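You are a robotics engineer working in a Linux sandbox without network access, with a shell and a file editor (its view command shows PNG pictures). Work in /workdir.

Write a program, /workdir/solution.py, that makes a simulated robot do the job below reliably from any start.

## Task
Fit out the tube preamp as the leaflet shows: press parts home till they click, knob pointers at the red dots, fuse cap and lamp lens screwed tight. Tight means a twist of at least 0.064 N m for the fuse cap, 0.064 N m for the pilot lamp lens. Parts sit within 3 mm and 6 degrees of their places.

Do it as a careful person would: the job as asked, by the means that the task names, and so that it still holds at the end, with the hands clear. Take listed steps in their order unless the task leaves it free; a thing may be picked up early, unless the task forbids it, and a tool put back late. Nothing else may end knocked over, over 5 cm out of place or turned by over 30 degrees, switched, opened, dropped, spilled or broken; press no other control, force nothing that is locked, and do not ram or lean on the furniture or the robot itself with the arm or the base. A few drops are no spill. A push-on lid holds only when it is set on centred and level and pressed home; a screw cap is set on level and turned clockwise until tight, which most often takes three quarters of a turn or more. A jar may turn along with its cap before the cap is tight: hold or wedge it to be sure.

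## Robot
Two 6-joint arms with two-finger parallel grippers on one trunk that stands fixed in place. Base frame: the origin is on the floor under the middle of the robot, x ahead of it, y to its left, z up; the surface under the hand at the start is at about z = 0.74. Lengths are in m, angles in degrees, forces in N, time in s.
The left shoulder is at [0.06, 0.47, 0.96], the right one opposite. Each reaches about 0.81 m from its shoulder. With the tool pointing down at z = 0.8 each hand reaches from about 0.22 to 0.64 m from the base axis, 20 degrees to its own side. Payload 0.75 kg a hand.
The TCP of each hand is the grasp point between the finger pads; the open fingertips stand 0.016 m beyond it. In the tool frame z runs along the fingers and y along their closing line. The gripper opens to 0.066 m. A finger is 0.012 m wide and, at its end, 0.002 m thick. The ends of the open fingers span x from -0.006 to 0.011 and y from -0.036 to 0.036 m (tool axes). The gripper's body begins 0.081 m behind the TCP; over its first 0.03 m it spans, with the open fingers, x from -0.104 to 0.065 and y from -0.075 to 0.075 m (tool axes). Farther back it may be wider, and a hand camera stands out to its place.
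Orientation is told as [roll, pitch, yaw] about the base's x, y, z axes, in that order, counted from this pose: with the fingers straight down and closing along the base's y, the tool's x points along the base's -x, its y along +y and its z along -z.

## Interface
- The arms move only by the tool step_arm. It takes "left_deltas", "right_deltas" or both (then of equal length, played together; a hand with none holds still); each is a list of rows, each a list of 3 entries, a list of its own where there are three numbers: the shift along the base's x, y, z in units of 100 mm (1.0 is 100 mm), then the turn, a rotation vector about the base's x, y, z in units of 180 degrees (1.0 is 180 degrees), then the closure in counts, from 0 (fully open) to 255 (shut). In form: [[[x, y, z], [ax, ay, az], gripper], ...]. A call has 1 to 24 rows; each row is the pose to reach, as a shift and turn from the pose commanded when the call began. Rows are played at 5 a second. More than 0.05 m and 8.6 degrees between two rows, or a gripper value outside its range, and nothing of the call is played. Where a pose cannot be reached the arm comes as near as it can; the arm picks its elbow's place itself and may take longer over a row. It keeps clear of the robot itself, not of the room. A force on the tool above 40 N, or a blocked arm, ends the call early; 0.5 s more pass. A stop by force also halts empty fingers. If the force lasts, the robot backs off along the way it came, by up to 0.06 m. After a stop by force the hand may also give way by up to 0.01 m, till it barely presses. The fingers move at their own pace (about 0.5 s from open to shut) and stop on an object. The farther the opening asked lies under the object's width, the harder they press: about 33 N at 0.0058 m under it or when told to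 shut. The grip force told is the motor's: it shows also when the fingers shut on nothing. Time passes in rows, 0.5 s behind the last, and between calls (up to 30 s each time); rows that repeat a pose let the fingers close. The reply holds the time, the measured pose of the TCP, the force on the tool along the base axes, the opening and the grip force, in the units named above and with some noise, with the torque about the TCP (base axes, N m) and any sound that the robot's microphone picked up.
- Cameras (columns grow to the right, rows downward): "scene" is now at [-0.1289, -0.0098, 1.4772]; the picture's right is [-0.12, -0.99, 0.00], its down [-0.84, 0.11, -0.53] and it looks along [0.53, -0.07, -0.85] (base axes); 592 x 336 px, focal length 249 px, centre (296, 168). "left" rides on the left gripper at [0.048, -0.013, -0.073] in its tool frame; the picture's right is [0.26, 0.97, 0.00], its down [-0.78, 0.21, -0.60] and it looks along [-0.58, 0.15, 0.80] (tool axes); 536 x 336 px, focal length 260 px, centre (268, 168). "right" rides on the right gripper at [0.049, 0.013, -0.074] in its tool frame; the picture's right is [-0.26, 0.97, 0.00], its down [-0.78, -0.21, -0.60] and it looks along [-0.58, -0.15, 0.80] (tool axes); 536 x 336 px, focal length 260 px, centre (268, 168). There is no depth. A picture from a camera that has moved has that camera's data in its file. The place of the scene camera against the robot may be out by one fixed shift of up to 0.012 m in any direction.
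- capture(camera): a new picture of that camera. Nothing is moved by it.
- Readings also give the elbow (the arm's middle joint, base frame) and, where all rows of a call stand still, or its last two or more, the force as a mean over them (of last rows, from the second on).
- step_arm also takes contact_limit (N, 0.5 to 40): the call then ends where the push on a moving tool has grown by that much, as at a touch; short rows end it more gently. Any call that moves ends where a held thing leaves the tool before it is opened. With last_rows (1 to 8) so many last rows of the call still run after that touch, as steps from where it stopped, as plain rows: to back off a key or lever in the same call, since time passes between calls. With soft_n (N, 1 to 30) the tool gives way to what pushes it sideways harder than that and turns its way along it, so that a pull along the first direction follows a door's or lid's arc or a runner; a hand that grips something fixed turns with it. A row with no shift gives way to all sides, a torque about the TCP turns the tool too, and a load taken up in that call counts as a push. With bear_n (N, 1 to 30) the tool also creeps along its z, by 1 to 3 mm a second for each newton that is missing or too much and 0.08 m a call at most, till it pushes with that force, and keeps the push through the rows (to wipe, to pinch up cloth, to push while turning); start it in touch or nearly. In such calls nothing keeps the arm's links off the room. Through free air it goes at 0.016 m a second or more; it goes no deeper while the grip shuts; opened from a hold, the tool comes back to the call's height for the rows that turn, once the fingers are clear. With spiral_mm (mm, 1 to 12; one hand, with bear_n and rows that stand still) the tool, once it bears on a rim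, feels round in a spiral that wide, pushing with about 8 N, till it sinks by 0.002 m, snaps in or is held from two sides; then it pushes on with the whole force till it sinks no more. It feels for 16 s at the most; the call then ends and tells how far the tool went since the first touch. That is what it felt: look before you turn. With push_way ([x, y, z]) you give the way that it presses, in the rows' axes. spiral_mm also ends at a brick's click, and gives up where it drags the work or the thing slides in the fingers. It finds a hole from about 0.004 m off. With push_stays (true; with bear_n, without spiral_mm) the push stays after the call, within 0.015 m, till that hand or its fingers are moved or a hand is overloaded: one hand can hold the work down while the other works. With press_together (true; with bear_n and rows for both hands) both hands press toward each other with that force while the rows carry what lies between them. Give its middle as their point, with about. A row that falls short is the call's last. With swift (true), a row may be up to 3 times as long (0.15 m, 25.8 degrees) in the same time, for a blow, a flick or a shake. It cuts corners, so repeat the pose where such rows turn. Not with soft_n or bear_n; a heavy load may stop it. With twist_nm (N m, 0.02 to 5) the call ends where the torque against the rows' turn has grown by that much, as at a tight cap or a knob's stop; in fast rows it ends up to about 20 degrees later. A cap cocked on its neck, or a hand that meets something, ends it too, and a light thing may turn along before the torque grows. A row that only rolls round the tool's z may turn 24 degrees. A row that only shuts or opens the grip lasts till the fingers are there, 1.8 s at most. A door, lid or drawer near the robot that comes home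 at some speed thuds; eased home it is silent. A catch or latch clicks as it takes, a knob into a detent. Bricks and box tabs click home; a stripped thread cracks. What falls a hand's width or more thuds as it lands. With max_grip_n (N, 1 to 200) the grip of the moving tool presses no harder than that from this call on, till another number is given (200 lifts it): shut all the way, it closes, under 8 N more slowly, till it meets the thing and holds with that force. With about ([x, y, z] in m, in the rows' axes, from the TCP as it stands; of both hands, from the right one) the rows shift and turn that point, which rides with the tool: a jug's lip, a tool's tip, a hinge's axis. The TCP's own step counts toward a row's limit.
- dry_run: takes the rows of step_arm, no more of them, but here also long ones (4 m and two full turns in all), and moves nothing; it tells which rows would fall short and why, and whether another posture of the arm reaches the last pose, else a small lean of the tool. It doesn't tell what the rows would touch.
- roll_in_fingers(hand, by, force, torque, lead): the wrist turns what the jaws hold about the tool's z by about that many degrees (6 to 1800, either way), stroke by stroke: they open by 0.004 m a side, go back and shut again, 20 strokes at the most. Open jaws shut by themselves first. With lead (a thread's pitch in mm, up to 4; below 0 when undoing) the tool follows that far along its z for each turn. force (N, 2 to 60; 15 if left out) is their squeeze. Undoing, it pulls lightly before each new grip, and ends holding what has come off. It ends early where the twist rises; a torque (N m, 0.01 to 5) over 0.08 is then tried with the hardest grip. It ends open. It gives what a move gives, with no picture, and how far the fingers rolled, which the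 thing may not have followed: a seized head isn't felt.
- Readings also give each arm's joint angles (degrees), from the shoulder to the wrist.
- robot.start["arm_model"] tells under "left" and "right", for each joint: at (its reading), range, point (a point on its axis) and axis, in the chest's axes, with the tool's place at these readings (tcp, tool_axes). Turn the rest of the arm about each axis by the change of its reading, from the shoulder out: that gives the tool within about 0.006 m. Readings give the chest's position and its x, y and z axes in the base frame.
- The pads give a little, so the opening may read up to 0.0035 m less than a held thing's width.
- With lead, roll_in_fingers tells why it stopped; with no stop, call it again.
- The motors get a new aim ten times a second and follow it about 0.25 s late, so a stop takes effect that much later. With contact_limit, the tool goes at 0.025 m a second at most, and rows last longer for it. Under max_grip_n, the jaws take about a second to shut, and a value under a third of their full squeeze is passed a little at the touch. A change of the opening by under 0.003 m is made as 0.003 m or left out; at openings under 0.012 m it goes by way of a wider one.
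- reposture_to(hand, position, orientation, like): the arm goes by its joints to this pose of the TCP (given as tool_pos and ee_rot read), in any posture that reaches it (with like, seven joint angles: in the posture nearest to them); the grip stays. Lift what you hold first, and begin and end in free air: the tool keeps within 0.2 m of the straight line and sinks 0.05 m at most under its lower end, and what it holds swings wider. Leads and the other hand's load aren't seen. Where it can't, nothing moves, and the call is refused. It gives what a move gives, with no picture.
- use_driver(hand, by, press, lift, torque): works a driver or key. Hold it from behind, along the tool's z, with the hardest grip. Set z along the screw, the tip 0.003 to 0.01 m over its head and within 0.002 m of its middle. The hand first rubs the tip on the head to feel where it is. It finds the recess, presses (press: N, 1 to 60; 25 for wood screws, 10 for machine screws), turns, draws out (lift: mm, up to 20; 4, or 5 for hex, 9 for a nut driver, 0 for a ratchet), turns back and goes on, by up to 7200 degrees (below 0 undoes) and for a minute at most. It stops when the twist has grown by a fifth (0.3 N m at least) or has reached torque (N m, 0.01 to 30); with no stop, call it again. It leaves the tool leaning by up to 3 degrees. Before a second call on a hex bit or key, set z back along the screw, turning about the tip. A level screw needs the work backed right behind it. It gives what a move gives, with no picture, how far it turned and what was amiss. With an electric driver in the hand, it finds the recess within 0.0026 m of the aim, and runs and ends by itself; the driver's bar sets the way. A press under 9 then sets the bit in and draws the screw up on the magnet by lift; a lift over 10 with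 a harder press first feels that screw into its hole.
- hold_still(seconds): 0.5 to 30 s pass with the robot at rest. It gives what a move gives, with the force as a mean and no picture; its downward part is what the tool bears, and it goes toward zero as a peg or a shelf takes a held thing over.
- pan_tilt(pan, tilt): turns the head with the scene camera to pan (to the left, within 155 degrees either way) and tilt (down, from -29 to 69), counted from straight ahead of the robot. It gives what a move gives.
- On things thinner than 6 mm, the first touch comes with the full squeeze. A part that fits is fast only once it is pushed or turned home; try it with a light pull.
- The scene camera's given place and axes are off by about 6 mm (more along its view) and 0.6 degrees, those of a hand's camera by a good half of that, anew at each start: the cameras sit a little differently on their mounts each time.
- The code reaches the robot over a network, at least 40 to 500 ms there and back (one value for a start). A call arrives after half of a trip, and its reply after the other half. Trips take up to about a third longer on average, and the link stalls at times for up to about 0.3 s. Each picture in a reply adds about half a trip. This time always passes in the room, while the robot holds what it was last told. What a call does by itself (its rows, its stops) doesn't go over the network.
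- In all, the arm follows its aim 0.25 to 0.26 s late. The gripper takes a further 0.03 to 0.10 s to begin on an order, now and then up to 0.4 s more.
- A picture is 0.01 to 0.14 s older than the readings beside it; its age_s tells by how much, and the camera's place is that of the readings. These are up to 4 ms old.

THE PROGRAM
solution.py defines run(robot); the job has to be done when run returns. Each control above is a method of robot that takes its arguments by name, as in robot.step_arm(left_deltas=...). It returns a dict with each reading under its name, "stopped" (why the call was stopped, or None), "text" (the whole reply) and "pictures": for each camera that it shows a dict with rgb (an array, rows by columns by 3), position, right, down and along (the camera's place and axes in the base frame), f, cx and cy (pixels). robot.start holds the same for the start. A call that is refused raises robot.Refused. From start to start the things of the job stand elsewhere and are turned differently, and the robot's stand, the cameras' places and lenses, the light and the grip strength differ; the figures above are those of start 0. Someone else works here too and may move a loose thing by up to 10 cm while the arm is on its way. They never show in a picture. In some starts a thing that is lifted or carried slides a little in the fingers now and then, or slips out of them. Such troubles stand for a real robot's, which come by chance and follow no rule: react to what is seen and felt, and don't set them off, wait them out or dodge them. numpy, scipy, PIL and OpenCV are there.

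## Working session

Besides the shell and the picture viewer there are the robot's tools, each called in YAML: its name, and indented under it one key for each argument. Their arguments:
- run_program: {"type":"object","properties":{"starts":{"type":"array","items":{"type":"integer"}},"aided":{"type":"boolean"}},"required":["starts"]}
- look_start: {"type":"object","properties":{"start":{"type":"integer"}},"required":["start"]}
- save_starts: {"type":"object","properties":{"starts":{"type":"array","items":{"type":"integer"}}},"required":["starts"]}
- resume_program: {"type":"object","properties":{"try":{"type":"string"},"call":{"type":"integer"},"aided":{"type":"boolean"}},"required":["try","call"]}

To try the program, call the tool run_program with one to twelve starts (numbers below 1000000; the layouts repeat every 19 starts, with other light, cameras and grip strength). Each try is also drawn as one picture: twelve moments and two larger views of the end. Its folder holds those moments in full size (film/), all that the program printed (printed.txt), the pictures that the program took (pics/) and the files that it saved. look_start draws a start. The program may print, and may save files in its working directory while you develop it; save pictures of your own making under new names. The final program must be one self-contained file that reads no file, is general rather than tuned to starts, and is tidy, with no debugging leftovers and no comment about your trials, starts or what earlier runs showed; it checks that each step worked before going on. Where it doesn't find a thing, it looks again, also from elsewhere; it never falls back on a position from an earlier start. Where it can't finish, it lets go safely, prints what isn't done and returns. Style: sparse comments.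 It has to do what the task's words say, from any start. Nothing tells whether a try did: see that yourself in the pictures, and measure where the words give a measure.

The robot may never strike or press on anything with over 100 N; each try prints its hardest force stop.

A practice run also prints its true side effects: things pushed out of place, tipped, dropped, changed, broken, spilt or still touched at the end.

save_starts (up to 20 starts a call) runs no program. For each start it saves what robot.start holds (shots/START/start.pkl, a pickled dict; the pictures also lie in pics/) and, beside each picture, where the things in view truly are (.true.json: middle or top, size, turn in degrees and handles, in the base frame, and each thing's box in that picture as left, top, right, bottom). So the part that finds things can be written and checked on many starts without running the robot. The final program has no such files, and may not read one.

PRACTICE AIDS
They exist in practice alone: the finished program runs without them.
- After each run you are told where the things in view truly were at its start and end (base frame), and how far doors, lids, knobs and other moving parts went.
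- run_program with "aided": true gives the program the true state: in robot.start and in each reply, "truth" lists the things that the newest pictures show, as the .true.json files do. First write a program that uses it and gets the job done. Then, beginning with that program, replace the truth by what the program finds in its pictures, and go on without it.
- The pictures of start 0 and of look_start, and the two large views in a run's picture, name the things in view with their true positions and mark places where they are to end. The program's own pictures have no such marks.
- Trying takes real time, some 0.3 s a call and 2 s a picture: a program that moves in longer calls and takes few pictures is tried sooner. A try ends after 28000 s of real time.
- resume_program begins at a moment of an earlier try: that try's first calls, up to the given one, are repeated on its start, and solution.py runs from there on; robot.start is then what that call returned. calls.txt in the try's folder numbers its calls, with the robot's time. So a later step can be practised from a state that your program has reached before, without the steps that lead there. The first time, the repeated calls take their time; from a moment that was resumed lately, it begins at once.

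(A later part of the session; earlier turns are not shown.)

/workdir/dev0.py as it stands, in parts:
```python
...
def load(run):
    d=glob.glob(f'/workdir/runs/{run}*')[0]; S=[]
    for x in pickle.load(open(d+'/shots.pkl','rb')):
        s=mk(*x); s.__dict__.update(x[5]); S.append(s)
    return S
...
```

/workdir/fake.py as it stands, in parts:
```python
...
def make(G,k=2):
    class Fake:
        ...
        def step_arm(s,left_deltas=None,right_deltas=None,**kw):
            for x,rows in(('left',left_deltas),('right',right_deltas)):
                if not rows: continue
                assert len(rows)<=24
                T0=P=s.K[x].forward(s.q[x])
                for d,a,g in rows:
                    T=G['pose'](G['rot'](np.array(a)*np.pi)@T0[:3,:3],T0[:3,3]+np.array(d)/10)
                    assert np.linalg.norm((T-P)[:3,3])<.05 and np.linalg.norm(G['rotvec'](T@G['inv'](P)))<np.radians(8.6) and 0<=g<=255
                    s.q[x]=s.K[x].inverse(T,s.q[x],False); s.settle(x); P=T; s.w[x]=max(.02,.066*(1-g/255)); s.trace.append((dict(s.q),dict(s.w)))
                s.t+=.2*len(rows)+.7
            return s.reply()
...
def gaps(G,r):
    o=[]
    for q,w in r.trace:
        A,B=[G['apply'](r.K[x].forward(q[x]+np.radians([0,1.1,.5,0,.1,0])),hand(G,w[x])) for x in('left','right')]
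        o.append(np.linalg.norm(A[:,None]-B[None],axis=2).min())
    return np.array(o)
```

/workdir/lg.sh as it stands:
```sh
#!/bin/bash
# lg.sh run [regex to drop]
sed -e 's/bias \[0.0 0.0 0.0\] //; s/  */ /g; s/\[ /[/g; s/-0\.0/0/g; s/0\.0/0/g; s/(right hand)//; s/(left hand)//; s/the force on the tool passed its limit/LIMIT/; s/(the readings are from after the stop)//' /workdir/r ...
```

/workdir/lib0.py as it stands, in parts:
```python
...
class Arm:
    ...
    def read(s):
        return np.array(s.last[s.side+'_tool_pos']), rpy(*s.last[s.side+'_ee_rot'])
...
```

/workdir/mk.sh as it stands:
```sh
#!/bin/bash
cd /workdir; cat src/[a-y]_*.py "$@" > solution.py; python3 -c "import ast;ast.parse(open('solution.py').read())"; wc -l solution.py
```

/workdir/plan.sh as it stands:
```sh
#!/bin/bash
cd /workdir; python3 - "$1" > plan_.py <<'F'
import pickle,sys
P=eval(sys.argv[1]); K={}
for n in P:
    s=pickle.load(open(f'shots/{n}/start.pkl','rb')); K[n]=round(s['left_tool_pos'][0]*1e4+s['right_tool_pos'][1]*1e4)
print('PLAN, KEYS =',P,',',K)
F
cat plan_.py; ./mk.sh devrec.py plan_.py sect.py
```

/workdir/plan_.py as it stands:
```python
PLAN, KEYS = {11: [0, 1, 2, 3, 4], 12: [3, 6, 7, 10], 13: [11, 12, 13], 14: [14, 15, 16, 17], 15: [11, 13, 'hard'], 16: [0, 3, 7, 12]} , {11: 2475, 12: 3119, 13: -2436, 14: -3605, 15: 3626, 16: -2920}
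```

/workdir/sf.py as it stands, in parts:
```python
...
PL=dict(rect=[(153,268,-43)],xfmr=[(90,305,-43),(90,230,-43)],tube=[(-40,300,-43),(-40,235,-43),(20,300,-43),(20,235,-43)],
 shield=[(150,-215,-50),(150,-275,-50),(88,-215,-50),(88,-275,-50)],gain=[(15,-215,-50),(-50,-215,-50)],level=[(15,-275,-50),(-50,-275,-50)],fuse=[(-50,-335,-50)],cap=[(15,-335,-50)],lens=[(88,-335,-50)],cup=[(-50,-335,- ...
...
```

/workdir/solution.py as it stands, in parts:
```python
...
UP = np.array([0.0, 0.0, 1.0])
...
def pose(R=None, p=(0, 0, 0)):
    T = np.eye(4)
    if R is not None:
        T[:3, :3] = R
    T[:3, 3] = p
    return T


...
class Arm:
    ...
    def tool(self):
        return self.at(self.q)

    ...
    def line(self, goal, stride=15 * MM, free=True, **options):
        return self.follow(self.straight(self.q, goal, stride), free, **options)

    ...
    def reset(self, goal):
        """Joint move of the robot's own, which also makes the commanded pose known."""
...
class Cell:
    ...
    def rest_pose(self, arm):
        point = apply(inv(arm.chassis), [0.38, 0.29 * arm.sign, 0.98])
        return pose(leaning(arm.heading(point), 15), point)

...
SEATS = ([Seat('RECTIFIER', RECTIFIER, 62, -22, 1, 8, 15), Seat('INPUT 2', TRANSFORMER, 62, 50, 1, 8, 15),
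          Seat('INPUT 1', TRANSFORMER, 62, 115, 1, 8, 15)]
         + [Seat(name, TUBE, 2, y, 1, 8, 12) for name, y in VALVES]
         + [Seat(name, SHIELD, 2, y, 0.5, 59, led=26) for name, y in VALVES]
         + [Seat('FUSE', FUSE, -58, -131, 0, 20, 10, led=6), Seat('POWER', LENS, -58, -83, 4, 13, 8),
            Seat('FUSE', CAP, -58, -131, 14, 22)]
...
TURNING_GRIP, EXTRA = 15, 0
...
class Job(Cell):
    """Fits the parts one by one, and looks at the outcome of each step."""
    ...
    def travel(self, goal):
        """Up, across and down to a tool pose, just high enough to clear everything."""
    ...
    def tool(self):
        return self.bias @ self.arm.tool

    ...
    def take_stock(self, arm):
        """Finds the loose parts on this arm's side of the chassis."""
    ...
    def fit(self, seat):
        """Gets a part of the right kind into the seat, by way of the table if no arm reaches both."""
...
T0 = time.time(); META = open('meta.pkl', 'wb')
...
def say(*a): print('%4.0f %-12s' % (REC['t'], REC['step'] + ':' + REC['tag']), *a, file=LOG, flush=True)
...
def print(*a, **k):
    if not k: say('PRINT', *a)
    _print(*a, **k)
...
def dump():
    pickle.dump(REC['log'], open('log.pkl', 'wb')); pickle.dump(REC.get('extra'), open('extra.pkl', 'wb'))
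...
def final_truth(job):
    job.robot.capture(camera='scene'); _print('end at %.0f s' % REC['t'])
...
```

```bash
cd /workdir && cat > sect.py <<'F'
def run(robot):
    global TURNING_GRIP, HARD
    key = round(robot.start['left_tool_pos'][0] * 1e4 + robot.start['right_tool_pos'][1] * 1e4)
    n, which = min(PLAN.items(), key=lambda e: abs(KEYS[e[0]] - key))
    if abs(KEYS[n] - key) > 1: n, which = -1, list(range(18))
    say('start', n, which)
    try:
        job = Job(robot); job.survey()
        if 'hard' in which: HARD = 2
        for k in which:
            if isinstance(k, int):
                try: job.fit(SEATS[k])
                except Trouble as why:
                    print('GAVE UP', why)
                    if job.load: break
        job.travel(job.rest_pose(job.arm)); final_truth(job)
    except Exception: print(traceback.format_exc())
    finally: say('wall %.0f' % (time.time() - T0)); dump()
F
cat > tf.py <<'F'
import fake,sys,numpy as np,os
from sf import PL
os.makedirs('/tmp/tf',exist_ok=True); src=open('solution.py').read(); os.chdir('/tmp/tf')
G={}; exec(compile(src,'solution.py','exec'),G); pose=G['pose']
NM=dict(zip('xfmr rect tube shield fuse cap lens gain level'.split(),G['KINDS']))
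CH=eval(sys.argv[1]) if len(sys.argv)>1 else (.535,.05)
def survey(s):
    for a in s.arms:
        a.chassis=s.rough=pose(None,(*CH,.802)); a.reset(s.rest_pose(a))
    s.parts=[G['Part'](NM[n],pose(None,np.array(p)/1000)) for n in NM for p in PL[n]]
    for a in s.arms:
        for area in G['AREAS']: s.take_stock(a,area*[1,a.sign,1])
J=G['Job']; J.survey=survey; G['dump']=lambda:0; J.note_stock=lambda *a:0
J.look=lambda s:None; J.locate=lambda s,p,span,e=():0; G['Imprint']=lambda *a:None; G['PLAN']={2:list(range(18))}; G['KEYS']={2:0}
def see(s): s.load.pose=s.tool@s.held; return s.load.pose
J.see_load=see
def insp(s,p,seat): p.pose=seat.pose; return np.eye(4)
J.inspect=insp
def bear(a,f): a.line(G['raised'](a.tool,-.011)); a.astray=True
def push(a,f,p): a.heard+='snap'; return False
G['Arm'].bear=bear; G['Arm'].push=push
sh=J.shut
def shut(s,p,f):
    r.least=p.kind.width; sh(s,p,f)
J.shut=shut
r=fake.make(G,2); n=[0]; r.least=.02
st=r.step_arm
def step_arm(**k):
    o=st(**k)
    for x in('left','right'): o[x+'_torque']=np.array([0,0,.2])
    return o
r.step_arm=step_arm
G['run'](r); print(r.t,r.n)
g=fake.gaps(G,r); print('gap',g.min())
F
sed -i 's/s.w\[x\]=max(.02,/s.w[x]=max(s.least,/; s/s.q\[x\]-G\[.SAG.\]-G\[.PLAY.\],s.q\[x\]-G\[.SAG.\]+G\[.PLAY.\]/s.q[x]-G["SAG"]-G["PLAY"],s.q[x]-G["SAG"]+G["PLAY"]/' fake.py
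./plan.sh "{2:[0]}" && time python3 tf.py; grep -E 'move|relay|PRINT|heading|goal' /tmp/tf/log.txt | cut -c1-150
```

```text
PLAN, KEYS = {2: [0]} , {2: 4059}
1594 solution.py
end at 735 s
734.9999999999985 286
gap 0.12236522409049579
  88 recti RECTIF: move left [150 271   6] h-50 t32 [ 59 -19  50] h-50 t32
 108 trans INPUT2: move left [ 88 306  -4] h-30 t20 [60 51 40] h-30 t20
 129 trans INPUT1: move left [ 89 231  -4] h-40 t12 [ 61 116  40] h-40 t12
 148 tube V4:     move left [-43 301  -8] h-20 t20 [  0 -20  36] h-43 t20
 170 tube V3:     move left [-42 236  -8] h-20 t12 [ 1 29 36] h-39 t12
 189 tube V2:     move left [ 19 300  -8] h-10 t4 [ 2 78 36] h-46 t4
 210 tube V1:     move left [ 20 235  -8] h-20 t0 [  2 128  36] h-51 t0
 232 shiel V4:    relay right [  87 -276   -6] h40 t8 [-186  -51  -18] h58 t8
 258 shiel V4:    move left [-187  -47  -19] h-60 t24 [  0 -20  69] h-43 t24
 278 shiel V4:press goal left [  1 -21  81] h-43 t20
 290 shiel V3:    relay right [  87 -217   -6] h60 t16 [-186  -52  -18] h58 t16
 316 shiel V3:    move left [-186  -49  -18] h-60 t12 [ 1 29 70] h-39 t12
 336 shiel V3:press goal left [ 3 27 81] h-39 t12
 348 shiel V2:    relay right [ 147 -276   -7] h20 t24 [-187  -53  -19] h58 t24
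 375 shiel V2:    move left [-185  -50  -18] h-60 t4 [ 2 78 70] h-36 t4
 396 shiel V2:press goal left [ 5 76 80] h-36 t4
 407 shiel V1:    relay right [ 147 -218   -7] h50 t32 [-187  -54  -19] h58 t32
 434 shiel V1:    move left [-185  -50  -18] h-60 t0 [  2 128  70] h-41 t0
 455 shiel V1:press goal left [  2 128  80] h-31 t0
 466 fuse FUSE:   move right [ -50 -335  -19] h20 t0 [ -58 -131   44] h43 t0
 483 fuse FUSE:press goal right [ -58 -131   48] h43 t0
 490 lens POWER:  move right [  87 -335  -30] h20 t8 [-59 -84  24] h46 t8
 508 lens POWER:screw heading 106 tilt 8
 545 cap FUSE:    move right [  15 -335  -27] h20 t0 [ -58 -131   37] h43 t0
 564 cap FUSE:screw heading 103 tilt 0
 601 knob GAIN1:  relay right [ -50 -215  -27] h50 t4 [-185  -50  -39] h50 t4
 626 knob GAIN1:  move left [-185  -50  -39] h-40 t0 [-62 128  26] h-40 t0
 647 knob LEVEL1: relay right [ -50 -275  -27] h30 t0 [-185  -50  -39] h30 t0
 669 knob LEVEL1: move left [-185  -50  -39] h-40 t0 [-62  78  26] h-40 t0
 690 knob GAIN2:  move right [  13 -218  -28] h50 t28 [-64  17  25] h50 t28
 710 knob LEVEL2: move right [  14 -277  -27] h50 t16 [-63 -32  26] h50 t16
real	1m13.119s
user	1m12.081s
sys	0m0.110s
```

```bash
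cd /workdir && cp -r src src_019 && ./plan.sh "{11:[11,12],12:[11,13,'hard'],13:[11,14,15],14:[12,11,'hard'],15:[0,1,3,7],16:[11,3,7,16],17:[11,13],18:[11,17,4]}"
```

```text
PLAN, KEYS = {11: [11, 12], 12: [11, 13, 'hard'], 13: [11, 14, 15], 14: [12, 11, 'hard'], 15: [0, 1, 3, 7], 16: [11, 3, 7, 16], 17: [11, 13], 18: [11, 17, 4]} , {11: 2475, 12: 3119, 13: -2436, 14: -3605, 15: 3626, 16: -2920, 17: -2897, 18: -3102}
1594 solution.py
```

run_program:
  starts: [11,12,13,14,15,16,17,18]
  aided: true

```text
start 11: the program ran to its end; ended at 484 s after 199 calls; force stops 0; side effects: none; picture: runs/019_start11/film.png
truly, at the start (base frame, m): preamp chassis middle [0.529, 0.05, 0.808], turned -90.0 degrees; small vacuum tube middle [0.489, 0.35, 0.788], turned -90.0 degrees; tube shield middle [0.679, -0.165, 0.783], turned -90.0 degrees; small vacuum tube middle [0.489, 0.285, 0.788], turned -90.0 degrees; tube shield middle [0.679, -0.225, 0.783], turned -90.0 degrees; small vacuum tube middle [0.549, 0.35, 0.788], turned -90.0 degrees; tube shield middle [0.617, -0.165, 0.783], turned -90.0 degrees; small vacuum tube middle [0.549, 0.285, 0.788], turned -90.0 degrees; tube shield middle [0.617, -0.225, 0.783], turned -90.0 degrees; input transformer middle [0.619, 0.355, 0.788], turned -90.0 degrees; input transformer middle [0.619, 0.28, 0.788], turned -90.0 degrees; large rectifier tube middle [0.682, 0.318, 0.8], turned -90.0 degrees; gain knob middle [0.544, -0.165, 0.761], turned -90.0 degrees; level knob middle [0.544, -0.225, 0.761], turned -90.0 degrees; gain knob middle [0.479, -0.165, 0.761], turned -90.0 degrees; level knob middle [0.479, -0.225, 0.761], turned -90.0 degrees
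truly, at the end (base frame, m): preamp chassis middle [0.529, 0.05, 0.808], turned -90.0 degrees; ceramic fuse middle [0.471, -0.081, 0.818], turned -63.0 degrees; small vacuum tube middle [0.489, 0.35, 0.788], turned -90.0 degrees; tube shield middle [0.679, -0.165, 0.783], turned -90.0 degrees; small vacuum tube middle [0.489, 0.285, 0.788], turned -90.0 degrees; tube shield middle [0.679, -0.225, 0.783], turned -90.0 degrees; small vacuum tube middle [0.549, 0.35, 0.788], turned -90.0 degrees; tube shield middle [0.617, -0.165, 0.783], turned -90.0 degrees; small vacuum tube middle [0.549, 0.285, 0.788], turned -90.0 degrees; tube shield middle [0.617, -0.225, 0.783], turned -90.0 degrees; input transformer middle [0.619, 0.355, 0.788], turned -90.0 degrees; input transformer middle [0.619, 0.28, 0.788], turned -90.0 degrees; large rectifier tube middle [0.682, 0.318, 0.8], turned -90.0 degrees; gain knob middle [0.544, -0.165, 0.761], turned -90.0 degrees; level knob middle [0.544, -0.225, 0.761], turned -90.0 degrees; gain knob middle [0.479, -0.165, 0.761], turned -90.0 degrees
GAVE UP the lamp lens does not come tight
end at 484 s

start 12: the program ran to its end; ended at 522 s after 207 calls; force stops 0; side effects: none; picture: runs/019_start12/film.png
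truly, at the start (base frame, m): preamp chassis middle [0.529, 0.06, 0.808], turned -92.0 degrees; small vacuum tube middle [0.5, 0.361, 0.788], turned -92.0 degrees; tube shield middle [0.671, -0.161, 0.783], turned -92.0 degrees; small vacuum tube middle [0.497, 0.296, 0.788], turned -92.0 degrees; tube shield middle [0.669, -0.22, 0.783], turned -92.0 degrees; small vacuum tube middle [0.56, 0.359, 0.788], turned -92.0 degrees; tube shield middle [0.609, -0.158, 0.783], turned -92.0 degrees; small vacuum tube middle [0.557, 0.294, 0.788], turned -92.0 degrees; tube shield middle [0.607, -0.218, 0.783], turned -92.0 degrees; input transformer middle [0.63, 0.361, 0.788], turned -92.0 degrees; input transformer middle [0.627, 0.286, 0.788], turned -92.0 degrees; large rectifier tube middle [0.692, 0.322, 0.8], turned -92.0 degrees; gain knob middle [0.536, -0.156, 0.761], turned -92.0 degrees; level knob middle [0.534, -0.216, 0.761], turned -92.0 degrees; gain knob middle [0.471, -0.153, 0.761], turned -92.0 degrees; level knob middle [0.469, -0.213, 0.761], turned -92.0 degrees
truly, at the end (base frame, m): preamp chassis middle [0.529, 0.06, 0.808], turned -92.0 degrees; small vacuum tube middle [0.5, 0.361, 0.788], turned -92.0 degrees; tube shield middle [0.671, -0.16, 0.783], turned -92.0 degrees; small vacuum tube middle [0.498, 0.296, 0.788], turned -92.0 degrees; tube shield middle [0.669, -0.22, 0.783], turned -92.0 degrees; small vacuum tube middle [0.56, 0.359, 0.788], turned -92.0 degrees; tube shield middle [0.609, -0.158, 0.783], turned -92.0 degrees; small vacuum tube middle [0.558, 0.294, 0.788], turned -92.0 degrees; tube shield middle [0.607, -0.218, 0.783], turned -92.0 degrees; input transformer middle [0.63, 0.361, 0.788], turned -92.0 degrees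; input transformer middle [0.627, 0.286, 0.788], turned -92.0 degrees; large rectifier tube middle [0.692, 0.322, 0.8], turned -92.0 degrees; gain knob middle [0.536, -0.156, 0.761], turned -92.0 degrees; level knob middle [0.534, -0.216, 0.761], turned -92.0 degrees; gain knob middle [0.471, -0.153, 0.761], turned -92.0 degrees; level knob middle [0.469, -0.213, 0.761], turned -92.0 degrees
FUSE: a fuse was not between the fingers
GAVE UP the fuse cap does not come tight
end at 521 s

start 13: the program ran to its end; ended at 459 s after 222 calls; force stops 0; side effects: none; picture: runs/019_start13/film.png
truly, at the start (base frame, m): preamp chassis middle [0.529, 0.05, 0.808], turned -90.0 degrees; small vacuum tube middle [0.489, 0.35, 0.788], turned -90.0 degrees; tube shield middle [0.679, -0.165, 0.783], turned -90.0 degrees; small vacuum tube middle [0.489, 0.285, 0.788], turned -90.0 degrees; tube shield middle [0.679, -0.225, 0.783], turned -90.0 degrees; small vacuum tube middle [0.549, 0.35, 0.788], turned -90.0 degrees; tube shield middle [0.617, -0.165, 0.783], turned -90.0 degrees; small vacuum tube middle [0.549, 0.285, 0.788], turned -90.0 degrees; tube shield middle [0.617, -0.225, 0.783], turned -90.0 degrees; input transformer middle [0.619, 0.355, 0.788], turned -90.0 degrees; input transformer middle [0.619, 0.28, 0.788], turned -90.0 degrees; large rectifier tube middle [0.682, 0.318, 0.8], turned -90.0 degrees; gain knob middle [0.544, -0.165, 0.761], turned -90.0 degrees; level knob middle [0.544, -0.225, 0.761], turned -90.0 degrees; gain knob middle [0.479, -0.165, 0.761], turned -90.0 degrees; level knob middle [0.479, -0.225, 0.761], turned -90.0 degrees
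truly, at the end (base frame, m): preamp chassis middle [0.529, 0.05, 0.808], turned -90.0 degrees; ceramic fuse middle [0.471, -0.081, 0.818], turned -66.0 degrees; small vacuum tube middle [0.489, 0.35, 0.788], turned -90.0 degrees; tube shield middle [0.679, -0.165, 0.783], turned -90.0 degrees; small vacuum tube middle [0.489, 0.285, 0.788], turned -90.0 degrees; tube shield middle [0.679, -0.225, 0.783], turned -90.0 degrees; small vacuum tube middle [0.549, 0.35, 0.788], turned -90.0 degrees; tube shield middle [0.617, -0.165, 0.783], turned -90.0 degrees; small vacuum tube middle [0.549, 0.285, 0.788], turned -90.0 degrees; tube shield middle [0.617, -0.225, 0.783], turned -90.0 degrees; input transformer middle [0.619, 0.355, 0.788], turned -90.0 degrees; input transformer middle [0.619, 0.28, 0.788], turned -90.0 degrees; large rectifier tube middle [0.682, 0.318, 0.8], turned -90.0 degrees; gain knob middle [0.544, -0.165, 0.761], turned -90.0 degrees; level knob middle [0.544, -0.225, 0.761], turned -90.0 degrees; gain knob middle [0.467, 0.178, 0.814], turned -95.0 degrees
FUSE: the fuse does not go in
end at 458 s

start 14: the program ran to its end; ended at 300 s after 168 calls; force stops 0; side effects: none; picture: runs/019_start14/film.png
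truly, at the start (base frame, m): preamp chassis middle [0.529, 0.05, 0.808], turned -90.0 degrees; small vacuum tube middle [0.489, 0.35, 0.788], turned -90.0 degrees; tube shield middle [0.679, -0.165, 0.783], turned -90.0 degrees; small vacuum tube middle [0.489, 0.285, 0.788], turned -90.0 degrees; tube shield middle [0.679, -0.225, 0.783], turned -90.0 degrees; small vacuum tube middle [0.549, 0.35, 0.788], turned -90.0 degrees; tube shield middle [0.617, -0.165, 0.783], turned -90.0 degrees; small vacuum tube middle [0.549, 0.285, 0.788], turned -90.0 degrees; tube shield middle [0.617, -0.225, 0.783], turned -90.0 degrees; input transformer middle [0.619, 0.355, 0.788], turned -90.0 degrees; input transformer middle [0.619, 0.28, 0.788], turned -90.0 degrees; large rectifier tube middle [0.682, 0.318, 0.8], turned -90.0 degrees; gain knob middle [0.544, -0.165, 0.761], turned -90.0 degrees; level knob middle [0.544, -0.225, 0.761], turned -90.0 degrees; gain knob middle [0.479, -0.165, 0.761], turned -90.0 degrees; level knob middle [0.479, -0.225, 0.761], turned -90.0 degrees
truly, at the end (base frame, m): preamp chassis middle [0.529, 0.05, 0.808], turned -90.0 degrees; ceramic fuse middle [0.472, -0.081, 0.818], turned -65.0 degrees; small vacuum tube middle [0.489, 0.35, 0.788], turned -90.0 degrees; tube shield middle [0.679, -0.165, 0.783], turned -90.0 degrees; small vacuum tube middle [0.489, 0.285, 0.788], turned -90.0 degrees; tube shield middle [0.679, -0.225, 0.783], turned -90.0 degrees; tube shield middle [0.617, -0.165, 0.783], turned -90.0 degrees; small vacuum tube middle [0.549, 0.285, 0.788], turned -90.0 degrees; tube shield middle [0.617, -0.225, 0.783], turned -90.0 degrees; input transformer middle [0.619, 0.355, 0.788], turned -90.0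 degrees; input transformer middle [0.619, 0.28, 0.788], turned -90.0 degrees; large rectifier tube middle [0.682, 0.318, 0.8], turned -90.0 degrees; gain knob middle [0.544, -0.165, 0.761], turned -90.0 degrees; level knob middle [0.544, -0.225, 0.761], turned -90.0 degrees; gain knob middle [0.479, -0.165, 0.761], turned -90.0 degrees; level knob middle [0.479, -0.225, 0.761], turned -90.0 degrees
POWER: a lamp lens was not between the fingers
GAVE UP no lamp lens could be fitted at POWER
end at 300 s

start 15: the program ran to its end; ended at 360 s after 151 calls; force stops 0; side effects: none; picture: runs/019_start15/film.png
truly, at the start (base frame, m): preamp chassis middle [0.523, 0.064, 0.808], turned -91.0 degrees; small vacuum tube middle [0.487, 0.365, 0.788], turned -91.0 degrees; tube shield middle [0.67, -0.153, 0.783], turned -91.0 degrees; small vacuum tube middle [0.486, 0.3, 0.788], turned -91.0 degrees; tube shield middle [0.669, -0.213, 0.783], turned -91.0 degrees; small vacuum tube middle [0.547, 0.364, 0.788], turned -91.0 degrees; tube shield middle [0.608, -0.152, 0.783], turned -91.0 degrees; small vacuum tube middle [0.546, 0.299, 0.788], turned -91.0 degrees; tube shield middle [0.607, -0.212, 0.783], turned -91.0 degrees; input transformer middle [0.617, 0.368, 0.788], turned -91.0 degrees; input transformer middle [0.616, 0.293, 0.788], turned -91.0 degrees; large rectifier tube middle [0.68, 0.33, 0.8], turned -91.0 degrees; gain knob middle [0.535, -0.151, 0.761], turned -91.0 degrees; level knob middle [0.534, -0.211, 0.761], turned -91.0 degrees; gain knob middle [0.47, -0.15, 0.761], turned -91.0 degrees; level knob middle [0.469, -0.21, 0.761], turned -91.0 degrees
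truly, at the end (base frame, m): preamp chassis middle [0.523, 0.064, 0.808], turned -91.0 degrees; ceramic fuse middle [0.469, -0.27, 0.768], turned -91.0 degrees; small vacuum tube middle [0.525, 0.042, 0.832], turned -122.0 degrees; tube shield middle [0.67, -0.153, 0.783], turned -91.0 degrees; small vacuum tube middle [0.486, 0.3, 0.788], turned -91.0 degrees; tube shield middle [0.669, -0.213, 0.783], turned -91.0 degrees; small vacuum tube middle [0.547, 0.364, 0.788], turned -91.0 degrees; tube shield middle [0.608, -0.152, 0.783], turned -91.0 degrees; small vacuum tube middle [0.546, 0.299, 0.788], turned -91.0 degrees; tube shield middle [0.525, 0.042, 0.834], turned -39.0 degrees; input transformer middle [0.586, 0.113, 0.833], turned -91.0 degrees; input transformer middle [0.616, 0.293, 0.788], turned -91.0 degrees; large rectifier tube middle [0.585, 0.041, 0.844], turned -91.0 degrees; gain knob middle [0.535, -0.151, 0.761], turned -91.0 degrees; level knob middle [0.534, -0.211, 0.761], turned -91.0 degrees; gain knob middle [0.47, -0.15, 0.761], turned -91.0 degrees
end at 360 s

start 16: the program ran to its end; ended at 333 s after 156 calls; force stops 0; side effects: none; picture: runs/019_start16/film.png
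truly, at the start (base frame, m): preamp chassis middle [0.529, 0.05, 0.808], turned -90.0 degrees; small vacuum tube middle [0.489, 0.35, 0.788], turned -90.0 degrees; tube shield middle [0.679, -0.165, 0.783], turned -90.0 degrees; small vacuum tube middle [0.489, 0.285, 0.788], turned -90.0 degrees; tube shield middle [0.679, -0.225, 0.783], turned -90.0 degrees; small vacuum tube middle [0.549, 0.35, 0.788], turned -90.0 degrees; tube shield middle [0.617, -0.165, 0.783], turned -90.0 degrees; small vacuum tube middle [0.549, 0.285, 0.788], turned -90.0 degrees; tube shield middle [0.617, -0.225, 0.783], turned -90.0 degrees; input transformer middle [0.619, 0.355, 0.788], turned -90.0 degrees; input transformer middle [0.619, 0.28, 0.788], turned -90.0 degrees; large rectifier tube middle [0.682, 0.318, 0.8], turned -90.0 degrees; gain knob middle [0.544, -0.165, 0.761], turned -90.0 degrees; level knob middle [0.544, -0.225, 0.761], turned -90.0 degrees; gain knob middle [0.479, -0.165, 0.761], turned -90.0 degrees; level knob middle [0.479, -0.225, 0.761], turned -90.0 degrees
truly, at the end (base frame, m): preamp chassis middle [0.529, 0.05, 0.808], turned -90.0 degrees; ceramic fuse middle [0.471, -0.081, 0.818], turned -66.0 degrees; small vacuum tube middle [0.531, 0.028, 0.832], turned -113.0 degrees; tube shield middle [0.679, -0.165, 0.783], turned -90.0 degrees; small vacuum tube middle [0.489, 0.285, 0.788], turned -90.0 degrees; tube shield middle [0.679, -0.225, 0.783], turned -90.0 degrees; small vacuum tube middle [0.549, 0.35, 0.788], turned -90.0 degrees; tube shield middle [0.617, -0.165, 0.783], turned -90.0 degrees; small vacuum tube middle [0.549, 0.285, 0.788], turned -90.0 degrees; tube shield middle [0.531, 0.028, 0.834], turned -64.0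 degrees; input transformer middle [0.619, 0.355, 0.788], turned -90.0 degrees; input transformer middle [0.619, 0.28, 0.788], turned -90.0 degrees; large rectifier tube middle [0.682, 0.318, 0.8], turned -90.0 degrees; gain knob middle [0.544, -0.165, 0.761], turned -90.0 degrees; level knob middle [0.544, -0.225, 0.761], turned -90.0 degrees; gain knob middle [0.467, 0.07, 0.814], turned -90.0 degrees
end at 332 s

start 17: the program ran to its end; ended at 321 s after 134 calls; force stops 0; side effects: none; picture: runs/019_start17/film.png
truly, at the start (base frame, m): preamp chassis middle [0.52, 0.058, 0.808], turned -88.0 degrees; small vacuum tube middle [0.47, 0.357, 0.788], turned -88.0 degrees; tube shield middle [0.677, -0.152, 0.783], turned -88.0 degrees; small vacuum tube middle [0.472, 0.292, 0.788], turned -88.0 degrees; tube shield middle [0.679, -0.212, 0.783], turned -88.0 degrees; small vacuum tube middle [0.53, 0.359, 0.788], turned -88.0 degrees; tube shield middle [0.615, -0.154, 0.783], turned -88.0 degrees; small vacuum tube middle [0.532, 0.294, 0.788], turned -88.0 degrees; tube shield middle [0.617, -0.214, 0.783], turned -88.0 degrees; input transformer middle [0.6, 0.366, 0.788], turned -88.0 degrees; input transformer middle [0.602, 0.291, 0.788], turned -88.0 degrees; large rectifier tube middle [0.664, 0.331, 0.8], turned -88.0 degrees; gain knob middle [0.542, -0.156, 0.761], turned -88.0 degrees; level knob middle [0.544, -0.216, 0.761], turned -88.0 degrees; gain knob middle [0.477, -0.158, 0.761], turned -88.0 degrees; level knob middle [0.479, -0.218, 0.761], turned -88.0 degrees
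truly, at the end (base frame, m): preamp chassis middle [0.52, 0.058, 0.808], turned -88.0 degrees; small vacuum tube middle [0.47, 0.357, 0.788], turned -88.0 degrees; tube shield middle [0.677, -0.151, 0.783], turned -88.0 degrees; small vacuum tube middle [0.472, 0.292, 0.788], turned -88.0 degrees; tube shield middle [0.679, -0.211, 0.783], turned -88.0 degrees; small vacuum tube middle [0.53, 0.359, 0.788], turned -88.0 degrees; tube shield middle [0.615, -0.154, 0.783], turned -88.0 degrees; small vacuum tube middle [0.532, 0.294, 0.788], turned -88.0 degrees; tube shield middle [0.617, -0.214, 0.783], turned -88.0 degrees; input transformer middle [0.6, 0.366, 0.788], turned -88.0 degrees; input transformer middle [0.602, 0.291, 0.788], turned -88.0 degrees; large rectifier tube middle [0.664, 0.331, 0.8], turned -88.0 degrees; gain knob middle [0.542, -0.156, 0.761], turned -88.0 degrees; level knob middle [0.544, -0.216, 0.761], turned -88.0 degrees; gain knob middle [0.477, -0.158, 0.761], turned -88.0 degrees; level knob middle [0.479, -0.218, 0.761], turned -88.0 degrees
end at 320 s

start 18: the program ran to its end; ended at 215 s after 120 calls; force stops 0; side effects: none; picture: runs/019_start18/film.png
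truly, at the start (base frame, m): preamp chassis middle [0.539, 0.055, 0.808], turned -89.0 degrees; small vacuum tube middle [0.496, 0.355, 0.788], turned -89.0 degrees; tube shield middle [0.691, -0.158, 0.783], turned -89.0 degrees; small vacuum tube middle [0.497, 0.29, 0.788], turned -89.0 degrees; tube shield middle [0.692, -0.218, 0.783], turned -89.0 degrees; small vacuum tube middle [0.556, 0.356, 0.788], turned -89.0 degrees; tube shield middle [0.629, -0.159, 0.783], turned -89.0 degrees; small vacuum tube middle [0.557, 0.291, 0.788], turned -89.0 degrees; tube shield middle [0.63, -0.219, 0.783], turned -89.0 degrees; input transformer middle [0.626, 0.361, 0.788], turned -89.0 degrees; input transformer middle [0.627, 0.286, 0.788], turned -89.0 degrees; large rectifier tube middle [0.69, 0.325, 0.8], turned -89.0 degrees; gain knob middle [0.556, -0.159, 0.761], turned -89.0 degrees; level knob middle [0.557, -0.219, 0.761], turned -89.0 degrees; gain knob middle [0.491, -0.16, 0.761], turned -89.0 degrees; level knob middle [0.492, -0.22, 0.761], turned -89.0 degrees
truly, at the end (base frame, m): preamp chassis middle [0.539, 0.055, 0.808], turned -89.0 degrees; small vacuum tube middle [0.541, 0.083, 0.832], turned -108.0 degrees; tube shield middle [0.691, -0.158, 0.783], turned -89.0 degrees; small vacuum tube middle [0.497, 0.29, 0.788], turned -89.0 degrees; tube shield middle [0.692, -0.218, 0.783], turned -89.0 degrees; small vacuum tube middle [0.556, 0.356, 0.788], turned -89.0 degrees; tube shield middle [0.629, -0.159, 0.783], turned -89.0 degrees; small vacuum tube middle [0.557, 0.291, 0.788], turned -89.0 degrees; tube shield middle [0.63, -0.219, 0.783], turned -89.0 degrees; input transformer middle [0.626, 0.361, 0.788], turned -89.0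 degrees; input transformer middle [0.627, 0.286, 0.788], turned -89.0 degrees; large rectifier tube middle [0.69, 0.325, 0.8], turned -89.0 degrees; gain knob middle [0.556, -0.159, 0.761], turned -89.0 degrees; level knob middle [0.557, -0.219, 0.761], turned -89.0 degrees; gain knob middle [0.491, -0.16, 0.761], turned -89.0 degrees; level knob middle [0.477, 0.025, 0.814], turned -93.0 degrees
end at 214 s
```

```bash
cd /workdir; for s in 11 12 14; do echo "== $s"; ./lg.sh 019_start$s "found|wall|width|stock|screw start" 140 | sed 's/ FUSE:/:/; s/ POWER:/:/' | awk '/stroke/{printf "%s ", $4; next}{print}'; done
```

```text
== 11
 0 : start 11 [11, 12]
 116 fuse:pre locate 0.53 0.80 [0.1 0.2 0.2] yaw 0 | err [0.1 0.2 0.2] yaw 0 tilt 0
 118 fuse:at locate 0.54 0.79 [0 0 0.2] yaw 0 | err [0.1 0.2 0.4] yaw 0 tilt 0
 118 fuse:at grasp error [0.6 1.0 1.1]
 120 fuse:shut load 0.77 moved [-1.0 0.4 0.6] tilt 1 yaw -0 | err [0.5 0.4 0] yaw 0 tilt 1
 125 fuse:high load 0.68 moved [0 0.9 -0.1] tilt 1 yaw 23 bias [-0.4 -0.8 0.6] | err [0 -0.9 1.1] yaw 27 tilt 2
 125 fuse:down from [-0.8 -2.7 23.1]
 128 fuse:down lowered [4.5 3.2 9.7] tilt 1.8 F [-10.3 -9.6 8.9]
 130 fuse:high load 0.69 moved [0 0 0] tilt 2 yaw 23 bias [-0.1 -0.4 -0.3] | err [-0.4 0.3 0] yaw 27 tilt 2
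 130 fuse:down from [3.9 3.6 19.0]
 132 fuse:down lowered [2.1 1.6 9.0] tilt 0.1 F [-14.0 -13.5 8.9]
 134 fuse:high load 0.69 moved [0 0 0] tilt 0 yaw 24 bias [-0.3 -0.8 0.8] | err [-0.5 -0.5 0.2] yaw 28 tilt 0
 134 fuse:down from [1.4 0.9 23.2]
 136 fuse:down lowered [1.2 1.7 9.7] tilt 0.6 F [-3.5 -3.9 10.9]
 138 fuse:high load 0.67 moved [0 0 0] tilt 1 yaw 23 bias [-0.6 -0.8 0.3] | err [0.5 -0.5 0] yaw 27 tilt 2
 138 fuse:down from [-0.3 3.0 21.0]
 142 fuse:down lowered [-0.7 -0.3 0.6] tilt 0.1 F [1.4 1.7 4.1]
 142 fuse:down load 0.79 moved [0 0 0] tilt 0 yaw 23 bias [-0.4 -0.6 0.1] | err [-0.2 -0.6 0.1] yaw 27 tilt 1
 142 fuse:down entered [-0.2 -0.6 11.1] F [1.4 1.7 4.1]
 144 fuse:after inspect 0.71 [-0.4 -0.5 1.1 0.5 -0.2 0] | err [-0.5 -0.6 1.1] yaw 27 tilt 0
 146 fuse:press goal right [-58 -131 48] h43 t0
 151 fuse:press touch [1.3 0.4 1.2] [-13.1 -11.6 1.5]
 152 fuse:press push 8 [-56.0 -130.6 49.6] [-9.5 -7.7 12.1]
 154 fuse:press push 14 [-55.7 -131.0 49.4] [8.2 7.9 23.1]
 155 fuse:press push 20 [-55.6 -131.1 49.3] [-2.2 -2.0 28.1]
 155 fuse:press pressed [2.5 0.1 0.8] [-2.2 -2.0 28.1]
 159 fuse:after inspect 0.81 [0.2 -0.1 0 0.1 0 0] | err [0.2 -0.1 0] yaw 27 tilt 0
 159 fuse:after DONE latched False sits True
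 159 lens: move right [87 -336 -30] h50 t8 [-59 -84 24] h47 t8
 163 lens:pre locate 0.40 0.79 [-0.2 0.5 0.3] yaw 0 
 166 lens:at locate 0.42 0.80 [0.4 0.3 -1.1] yaw 0 
 166 lens:at grasp error [2.6 0.3 5.2]
 169 lens:at locate 0.36 0.80 [0.3 -0.1 -0.4] yaw 0 
 169 lens:at grasp error [-1.6 -0.9 -0.3]
 171 lens:shut load 0.87 moved [-0.2 -1.0 0.6] tilt 1 yaw -0 
 179 lens:high load 0.79 moved [0 0 0] tilt 1 yaw -4 bias [-0.3 -0.2 -0.3] 
 179 lens:down from [0.2 -0.2 28.0]
 182 lens:down lowered [1.3 1.4 5.2] tilt 0.7 F [-14.0 -16.0 5.0]
 182 lens:down load 0.77 moved [0 0 0] tilt 1 yaw -3 bias [-0.4 0.1 -0.6] 
 182 lens:down entered [1.0 1.5 4.9] F [-14.0 -16.0 5.0]
 185 lens:after inspect 0.74 [0 0 2.9 0.1 0.3 0] 
 185 lens:screw heading 107 tilt 8
02 02 04 02 01 01 01 03 02 05 02 09 08 07 0.10 04 0.12 07 05 08 09 04 07 09  480 lens:screw PRINT GAVE UP the lamp lens does not come tight
== 12
 0 : start 12 [11, 13, 'hard']
 123 fuse:pre locate 0.52 0.74 [0.5 -0.2 -0.6] yaw 0 | err [0.8 -0.3 -0.6] yaw 0 tilt 0
 126 fuse:at locate 0.53 0.73 [0 0.2 0.1] yaw 0 | err [0.8 -0.1 -0.5] yaw 0 tilt 0
 126 fuse:at grasp error [-1.2 -0.2 -2.8]
 130 fuse:shut PRINT FUSE: a fuse was not between the fingers
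 150 fuse:pre locate 0.53 0.83 [-0.1 -0.1 -0.8] yaw 0 | err [0.7 -0.2 -0.8] yaw 0 tilt 0
 153 fuse:at locate 0.50 0.83 [0.1 0.2 -0.2] yaw 0 | err [0.8 0 -1.0] yaw 0 tilt 0
 153 fuse:at grasp error [-1.0 -0.7 -1.1]
 155 fuse:shut load 0.61 moved [0 0 0] tilt 0 yaw -0 | err [0.9 0.8 -1.0] yaw 0 tilt 0
 161 fuse:high load 0.77 moved [0 0 0] tilt 0 yaw 16 bias [0.2 0.9 -0.4] | err [0.2 1.2 -1.2] yaw 16 tilt 0
 161 fuse:down from [0.8 0.2 21.8]
 164 fuse:down lowered [0 -0.8 7.5] tilt 0.6 F [-7.3 -8.5 13.3]
 166 fuse:high load 0.70 moved [0 0 0] tilt 1 yaw 17 bias [-0.1 -0.2 1.6] | err [0.5 0.3 0.7] yaw 17 tilt 3
 166 fuse:down from [0 -2.0 21.7]
 168 fuse:down lowered [-0.6 0 -1.1] tilt 1.3 F [-11.1 -12.1 1.9]
 168 fuse:down load 0.82 moved [0 0 0] tilt 1 yaw 17 bias [0.2 0.2 0.5] | err [0.6 0.6 -0.2] yaw 17 tilt 4
 168 fuse:down entered [-0.1 0.2 8.8] F [-11.1 -12.1 1.9]
 171 fuse:after inspect 0.62 [0.2 0.3 -0.8 -0.5 0 0] | err [0.6 0.6 -0.8] yaw 21 tilt 0
 174 fuse:press goal right [-58 -131 48] h47 t0
 179 fuse:press touch [0.9 -0.8 0.9] [1.8 2.3 6.1]
 180 fuse:press push 8 [-56.3 -133.1 48.9] [-9.7 -9.3 11.8]
 182 fuse:press push 14 [-56.0 -132.8 48.7] [9.1 9.9 24.4]
 184 fuse:press push 20 [-55.8 -132.8 48.5] [11.7 11.7 30.8]
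 184 fuse:press pressed [2.3 -1.7 0] [11.7 11.7 30.8]
 187 fuse:after inspect 0.71 [-0.5 -0.3 1.5 0.2 0 0] | err [0 -0.2 1.5] yaw 21 tilt 0
 187 fuse:after DONE latched False sits True
 187 cap: move right [15 -335 -27] h20 t0 [-58 -131 37] h47 t0
 191 cap:pre locate 0.55 0.71 [-0.5 -0.1 0] yaw 0 | err [-0.2 0.6 0] yaw 0 tilt 0
 194 cap:at locate 0.59 0.82 [0.2 0.3 -1.1] yaw 0 | err [0 0.9 -1.0] yaw 0 tilt 0
 194 cap:at grasp error [2.0 0.8 4.3]
 197 cap:at locate 0.59 0.82 [0 -0.1 0] yaw 0 | err [0.1 0.8 -1.0] yaw 0 tilt 0
 197 cap:at grasp error [1.2 1.5 1.7]
 199 cap:shut load 0.70 moved [0 0 0] tilt 0 yaw -0 | err [0.2 0 -1.9] yaw 1 tilt 0
 206 cap:high load 0.64 moved [0 0 0] tilt 1 yaw 27 bias [0.2 0.4 0.2] 
 206 cap:down from [-0.8 -0.8 32.2]
 210 cap:down lowered [0 0.4 2.4] tilt 0.3 F [-14.5 -14.0 3.1]
 210 cap:down load 0.59 moved [0 0 0] tilt 0 yaw 27 bias [0.2 0.6 0.4] | err [0.4 0.5 -0.4] yaw 29 tilt 0
 210 cap:down entered [0 0.5 2.3] F [-14.5 -14.0 3.1]
 213 cap:after inspect 0.81 [-0.3 0.2 2.6 0.1 -0.3 0] | err [0.1 0.3 -0.1] yaw 29 tilt 0
 213 cap:screw heading 107 tilt 0
06 00 05 06 05 01 01 02 0.16 06 08 07 07 08 0.12 08 08 09 09 06 09 0.10 0.13 09  517 cap:screw PRINT GAVE UP the fuse cap does not come tight
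== 14
 0 : start 14 [12, 11, 'hard']
 112 lens:pre locate 0.44 0.68 [-0.5 0.4 -0.6] yaw 0 
 114 lens:at locate 0.35 0.71 [0.3 0.3 -1.3] yaw 0 
 114 lens:at grasp error [-2.8 -0.9 -1.5]
 117 lens:at locate 0.35 0.71 [-0.2 -0.2 0.7] yaw 0 
 117 lens:at grasp error [3.4 0.5 2.9]
 120 lens:at locate 0.35 0.83 [-0.1 0 0.4] yaw 0 
 120 lens:at grasp error [-0.3 -1.4 -3.0]
 122 lens:shut load 0.84 moved [0 0 0] tilt 0 yaw 0 
 130 lens:high load 0.75 moved [0 0 0] tilt 0 yaw -2 bias [0 0.3 0.5] 
 130 lens:down from [-2.2 -2.0 24.5]
 132 lens:down lowered [3.0 2.8 5.5] tilt 1.4 F [2.4 2.4 3.9]
 132 lens:down load 0.79 moved [0 0 0] tilt 1 yaw -3 bias [0 0.3 0.5] 
 132 lens:down entered [3.3 3.1 5.7] F [2.4 2.4 3.9]
 135 lens:after inspect 0.74 [-0.2 0.4 2.7 -0.5 0 0] 
 135 lens:screw heading 108 tilt 4
 146 lens:screw PRINT POWER: a lamp lens was not between the fingers
 257 fuse: move right [-49 -336 -19] h20 t0 [-58 -131 44] h44 t0
 260 fuse:pre locate 0.54 0.86 [-0.3 0.4 -0.7] yaw 0 | err [0.7 -0.6 -0.7] yaw 0 tilt 0
 262 fuse:at locate 0.55 0.86 [0.2 0.2 -0.6] yaw 0 | err [0.8 -0.5 -1.3] yaw 0 tilt 0
 262 fuse:at grasp error [2.3 0.5 0.4]
 263 fuse:shut load 0.79 moved [0.5 0.7 0] tilt 0 yaw -0 | err [1.6 -0.8 -1.9] yaw 0 tilt 0
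 269 fuse:high load 0.62 moved [0 0 0] tilt 1 yaw 24 bias [0.1 0.6 -0.2] | err [0.5 0.9 -2.1] yaw 24 tilt 1
 269 fuse:down from [-0.4 -1.9 19.9]
 271 fuse:down lowered [4.0 3.0 6.8] tilt 1.2 F [-12.4 -13.1 5.0]
 272 fuse:high load 0.65 moved [0 0 0] tilt 1 yaw 24 bias [0.2 0.4 0.1] | err [0.8 0.3 -1.3] yaw 24 tilt 1
 272 fuse:down from [3.9 2.5 22.7]
 275 fuse:down lowered [-0.4 -1.3 6.5] tilt 1.4 F [-10.6 -10.2 12.1]
 276 fuse:high load 0.60 moved [-0.5 -0.3 -0.2] tilt 1 yaw 24 bias [0.2 0.4 0.1] | err [1.1 1.0 -1.9] yaw 25 tilt 5
 276 fuse:down from [0.9 -0.9 25.1]
 280 fuse:down lowered [1.7 0.8 1.3] tilt 0.6 F [2.7 2.2 5.0]
 280 fuse:down load 0.67 moved [0 0 0] tilt 1 yaw 24 bias [0.1 0.5 0.3] | err [1.6 1.0 -1.8] yaw 24 tilt 3
 280 fuse:down entered [1.7 1.1 12.2] F [2.7 2.2 5.0]
 282 fuse:after inspect 0.81 [0.4 -0.3 0 -0.1 -0.2 0] | err [0.3 -0.3 0] yaw 25 tilt 0
 284 fuse:press goal right [-58 -131 48] h44 t0
 288 fuse:press touch [-0.6 1.2 -0.5] [0.6 0.3 6.1]
 290 fuse:press push 8 [-58.5 -128.9 47.4] [9.8 8.7 16.3]
 291 fuse:press push 14 [-59.4 -128.9 47.2] [9.6 9.7 22.7]
 293 fuse:press push 20 [-59.8 -129.0 46.9] [-5.3 -5.4 28.0]
 293 fuse:press pressed [-1.8 2.2 -1.6] [-5.3 -5.4 28.0]
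 296 fuse:after inspect 0.86 [0.5 0.2 -0.2 0.1 0 0] | err [-0.5 0.2 -0.2] yaw 25 tilt 0
 296 fuse:after DONE latched False sits True
```

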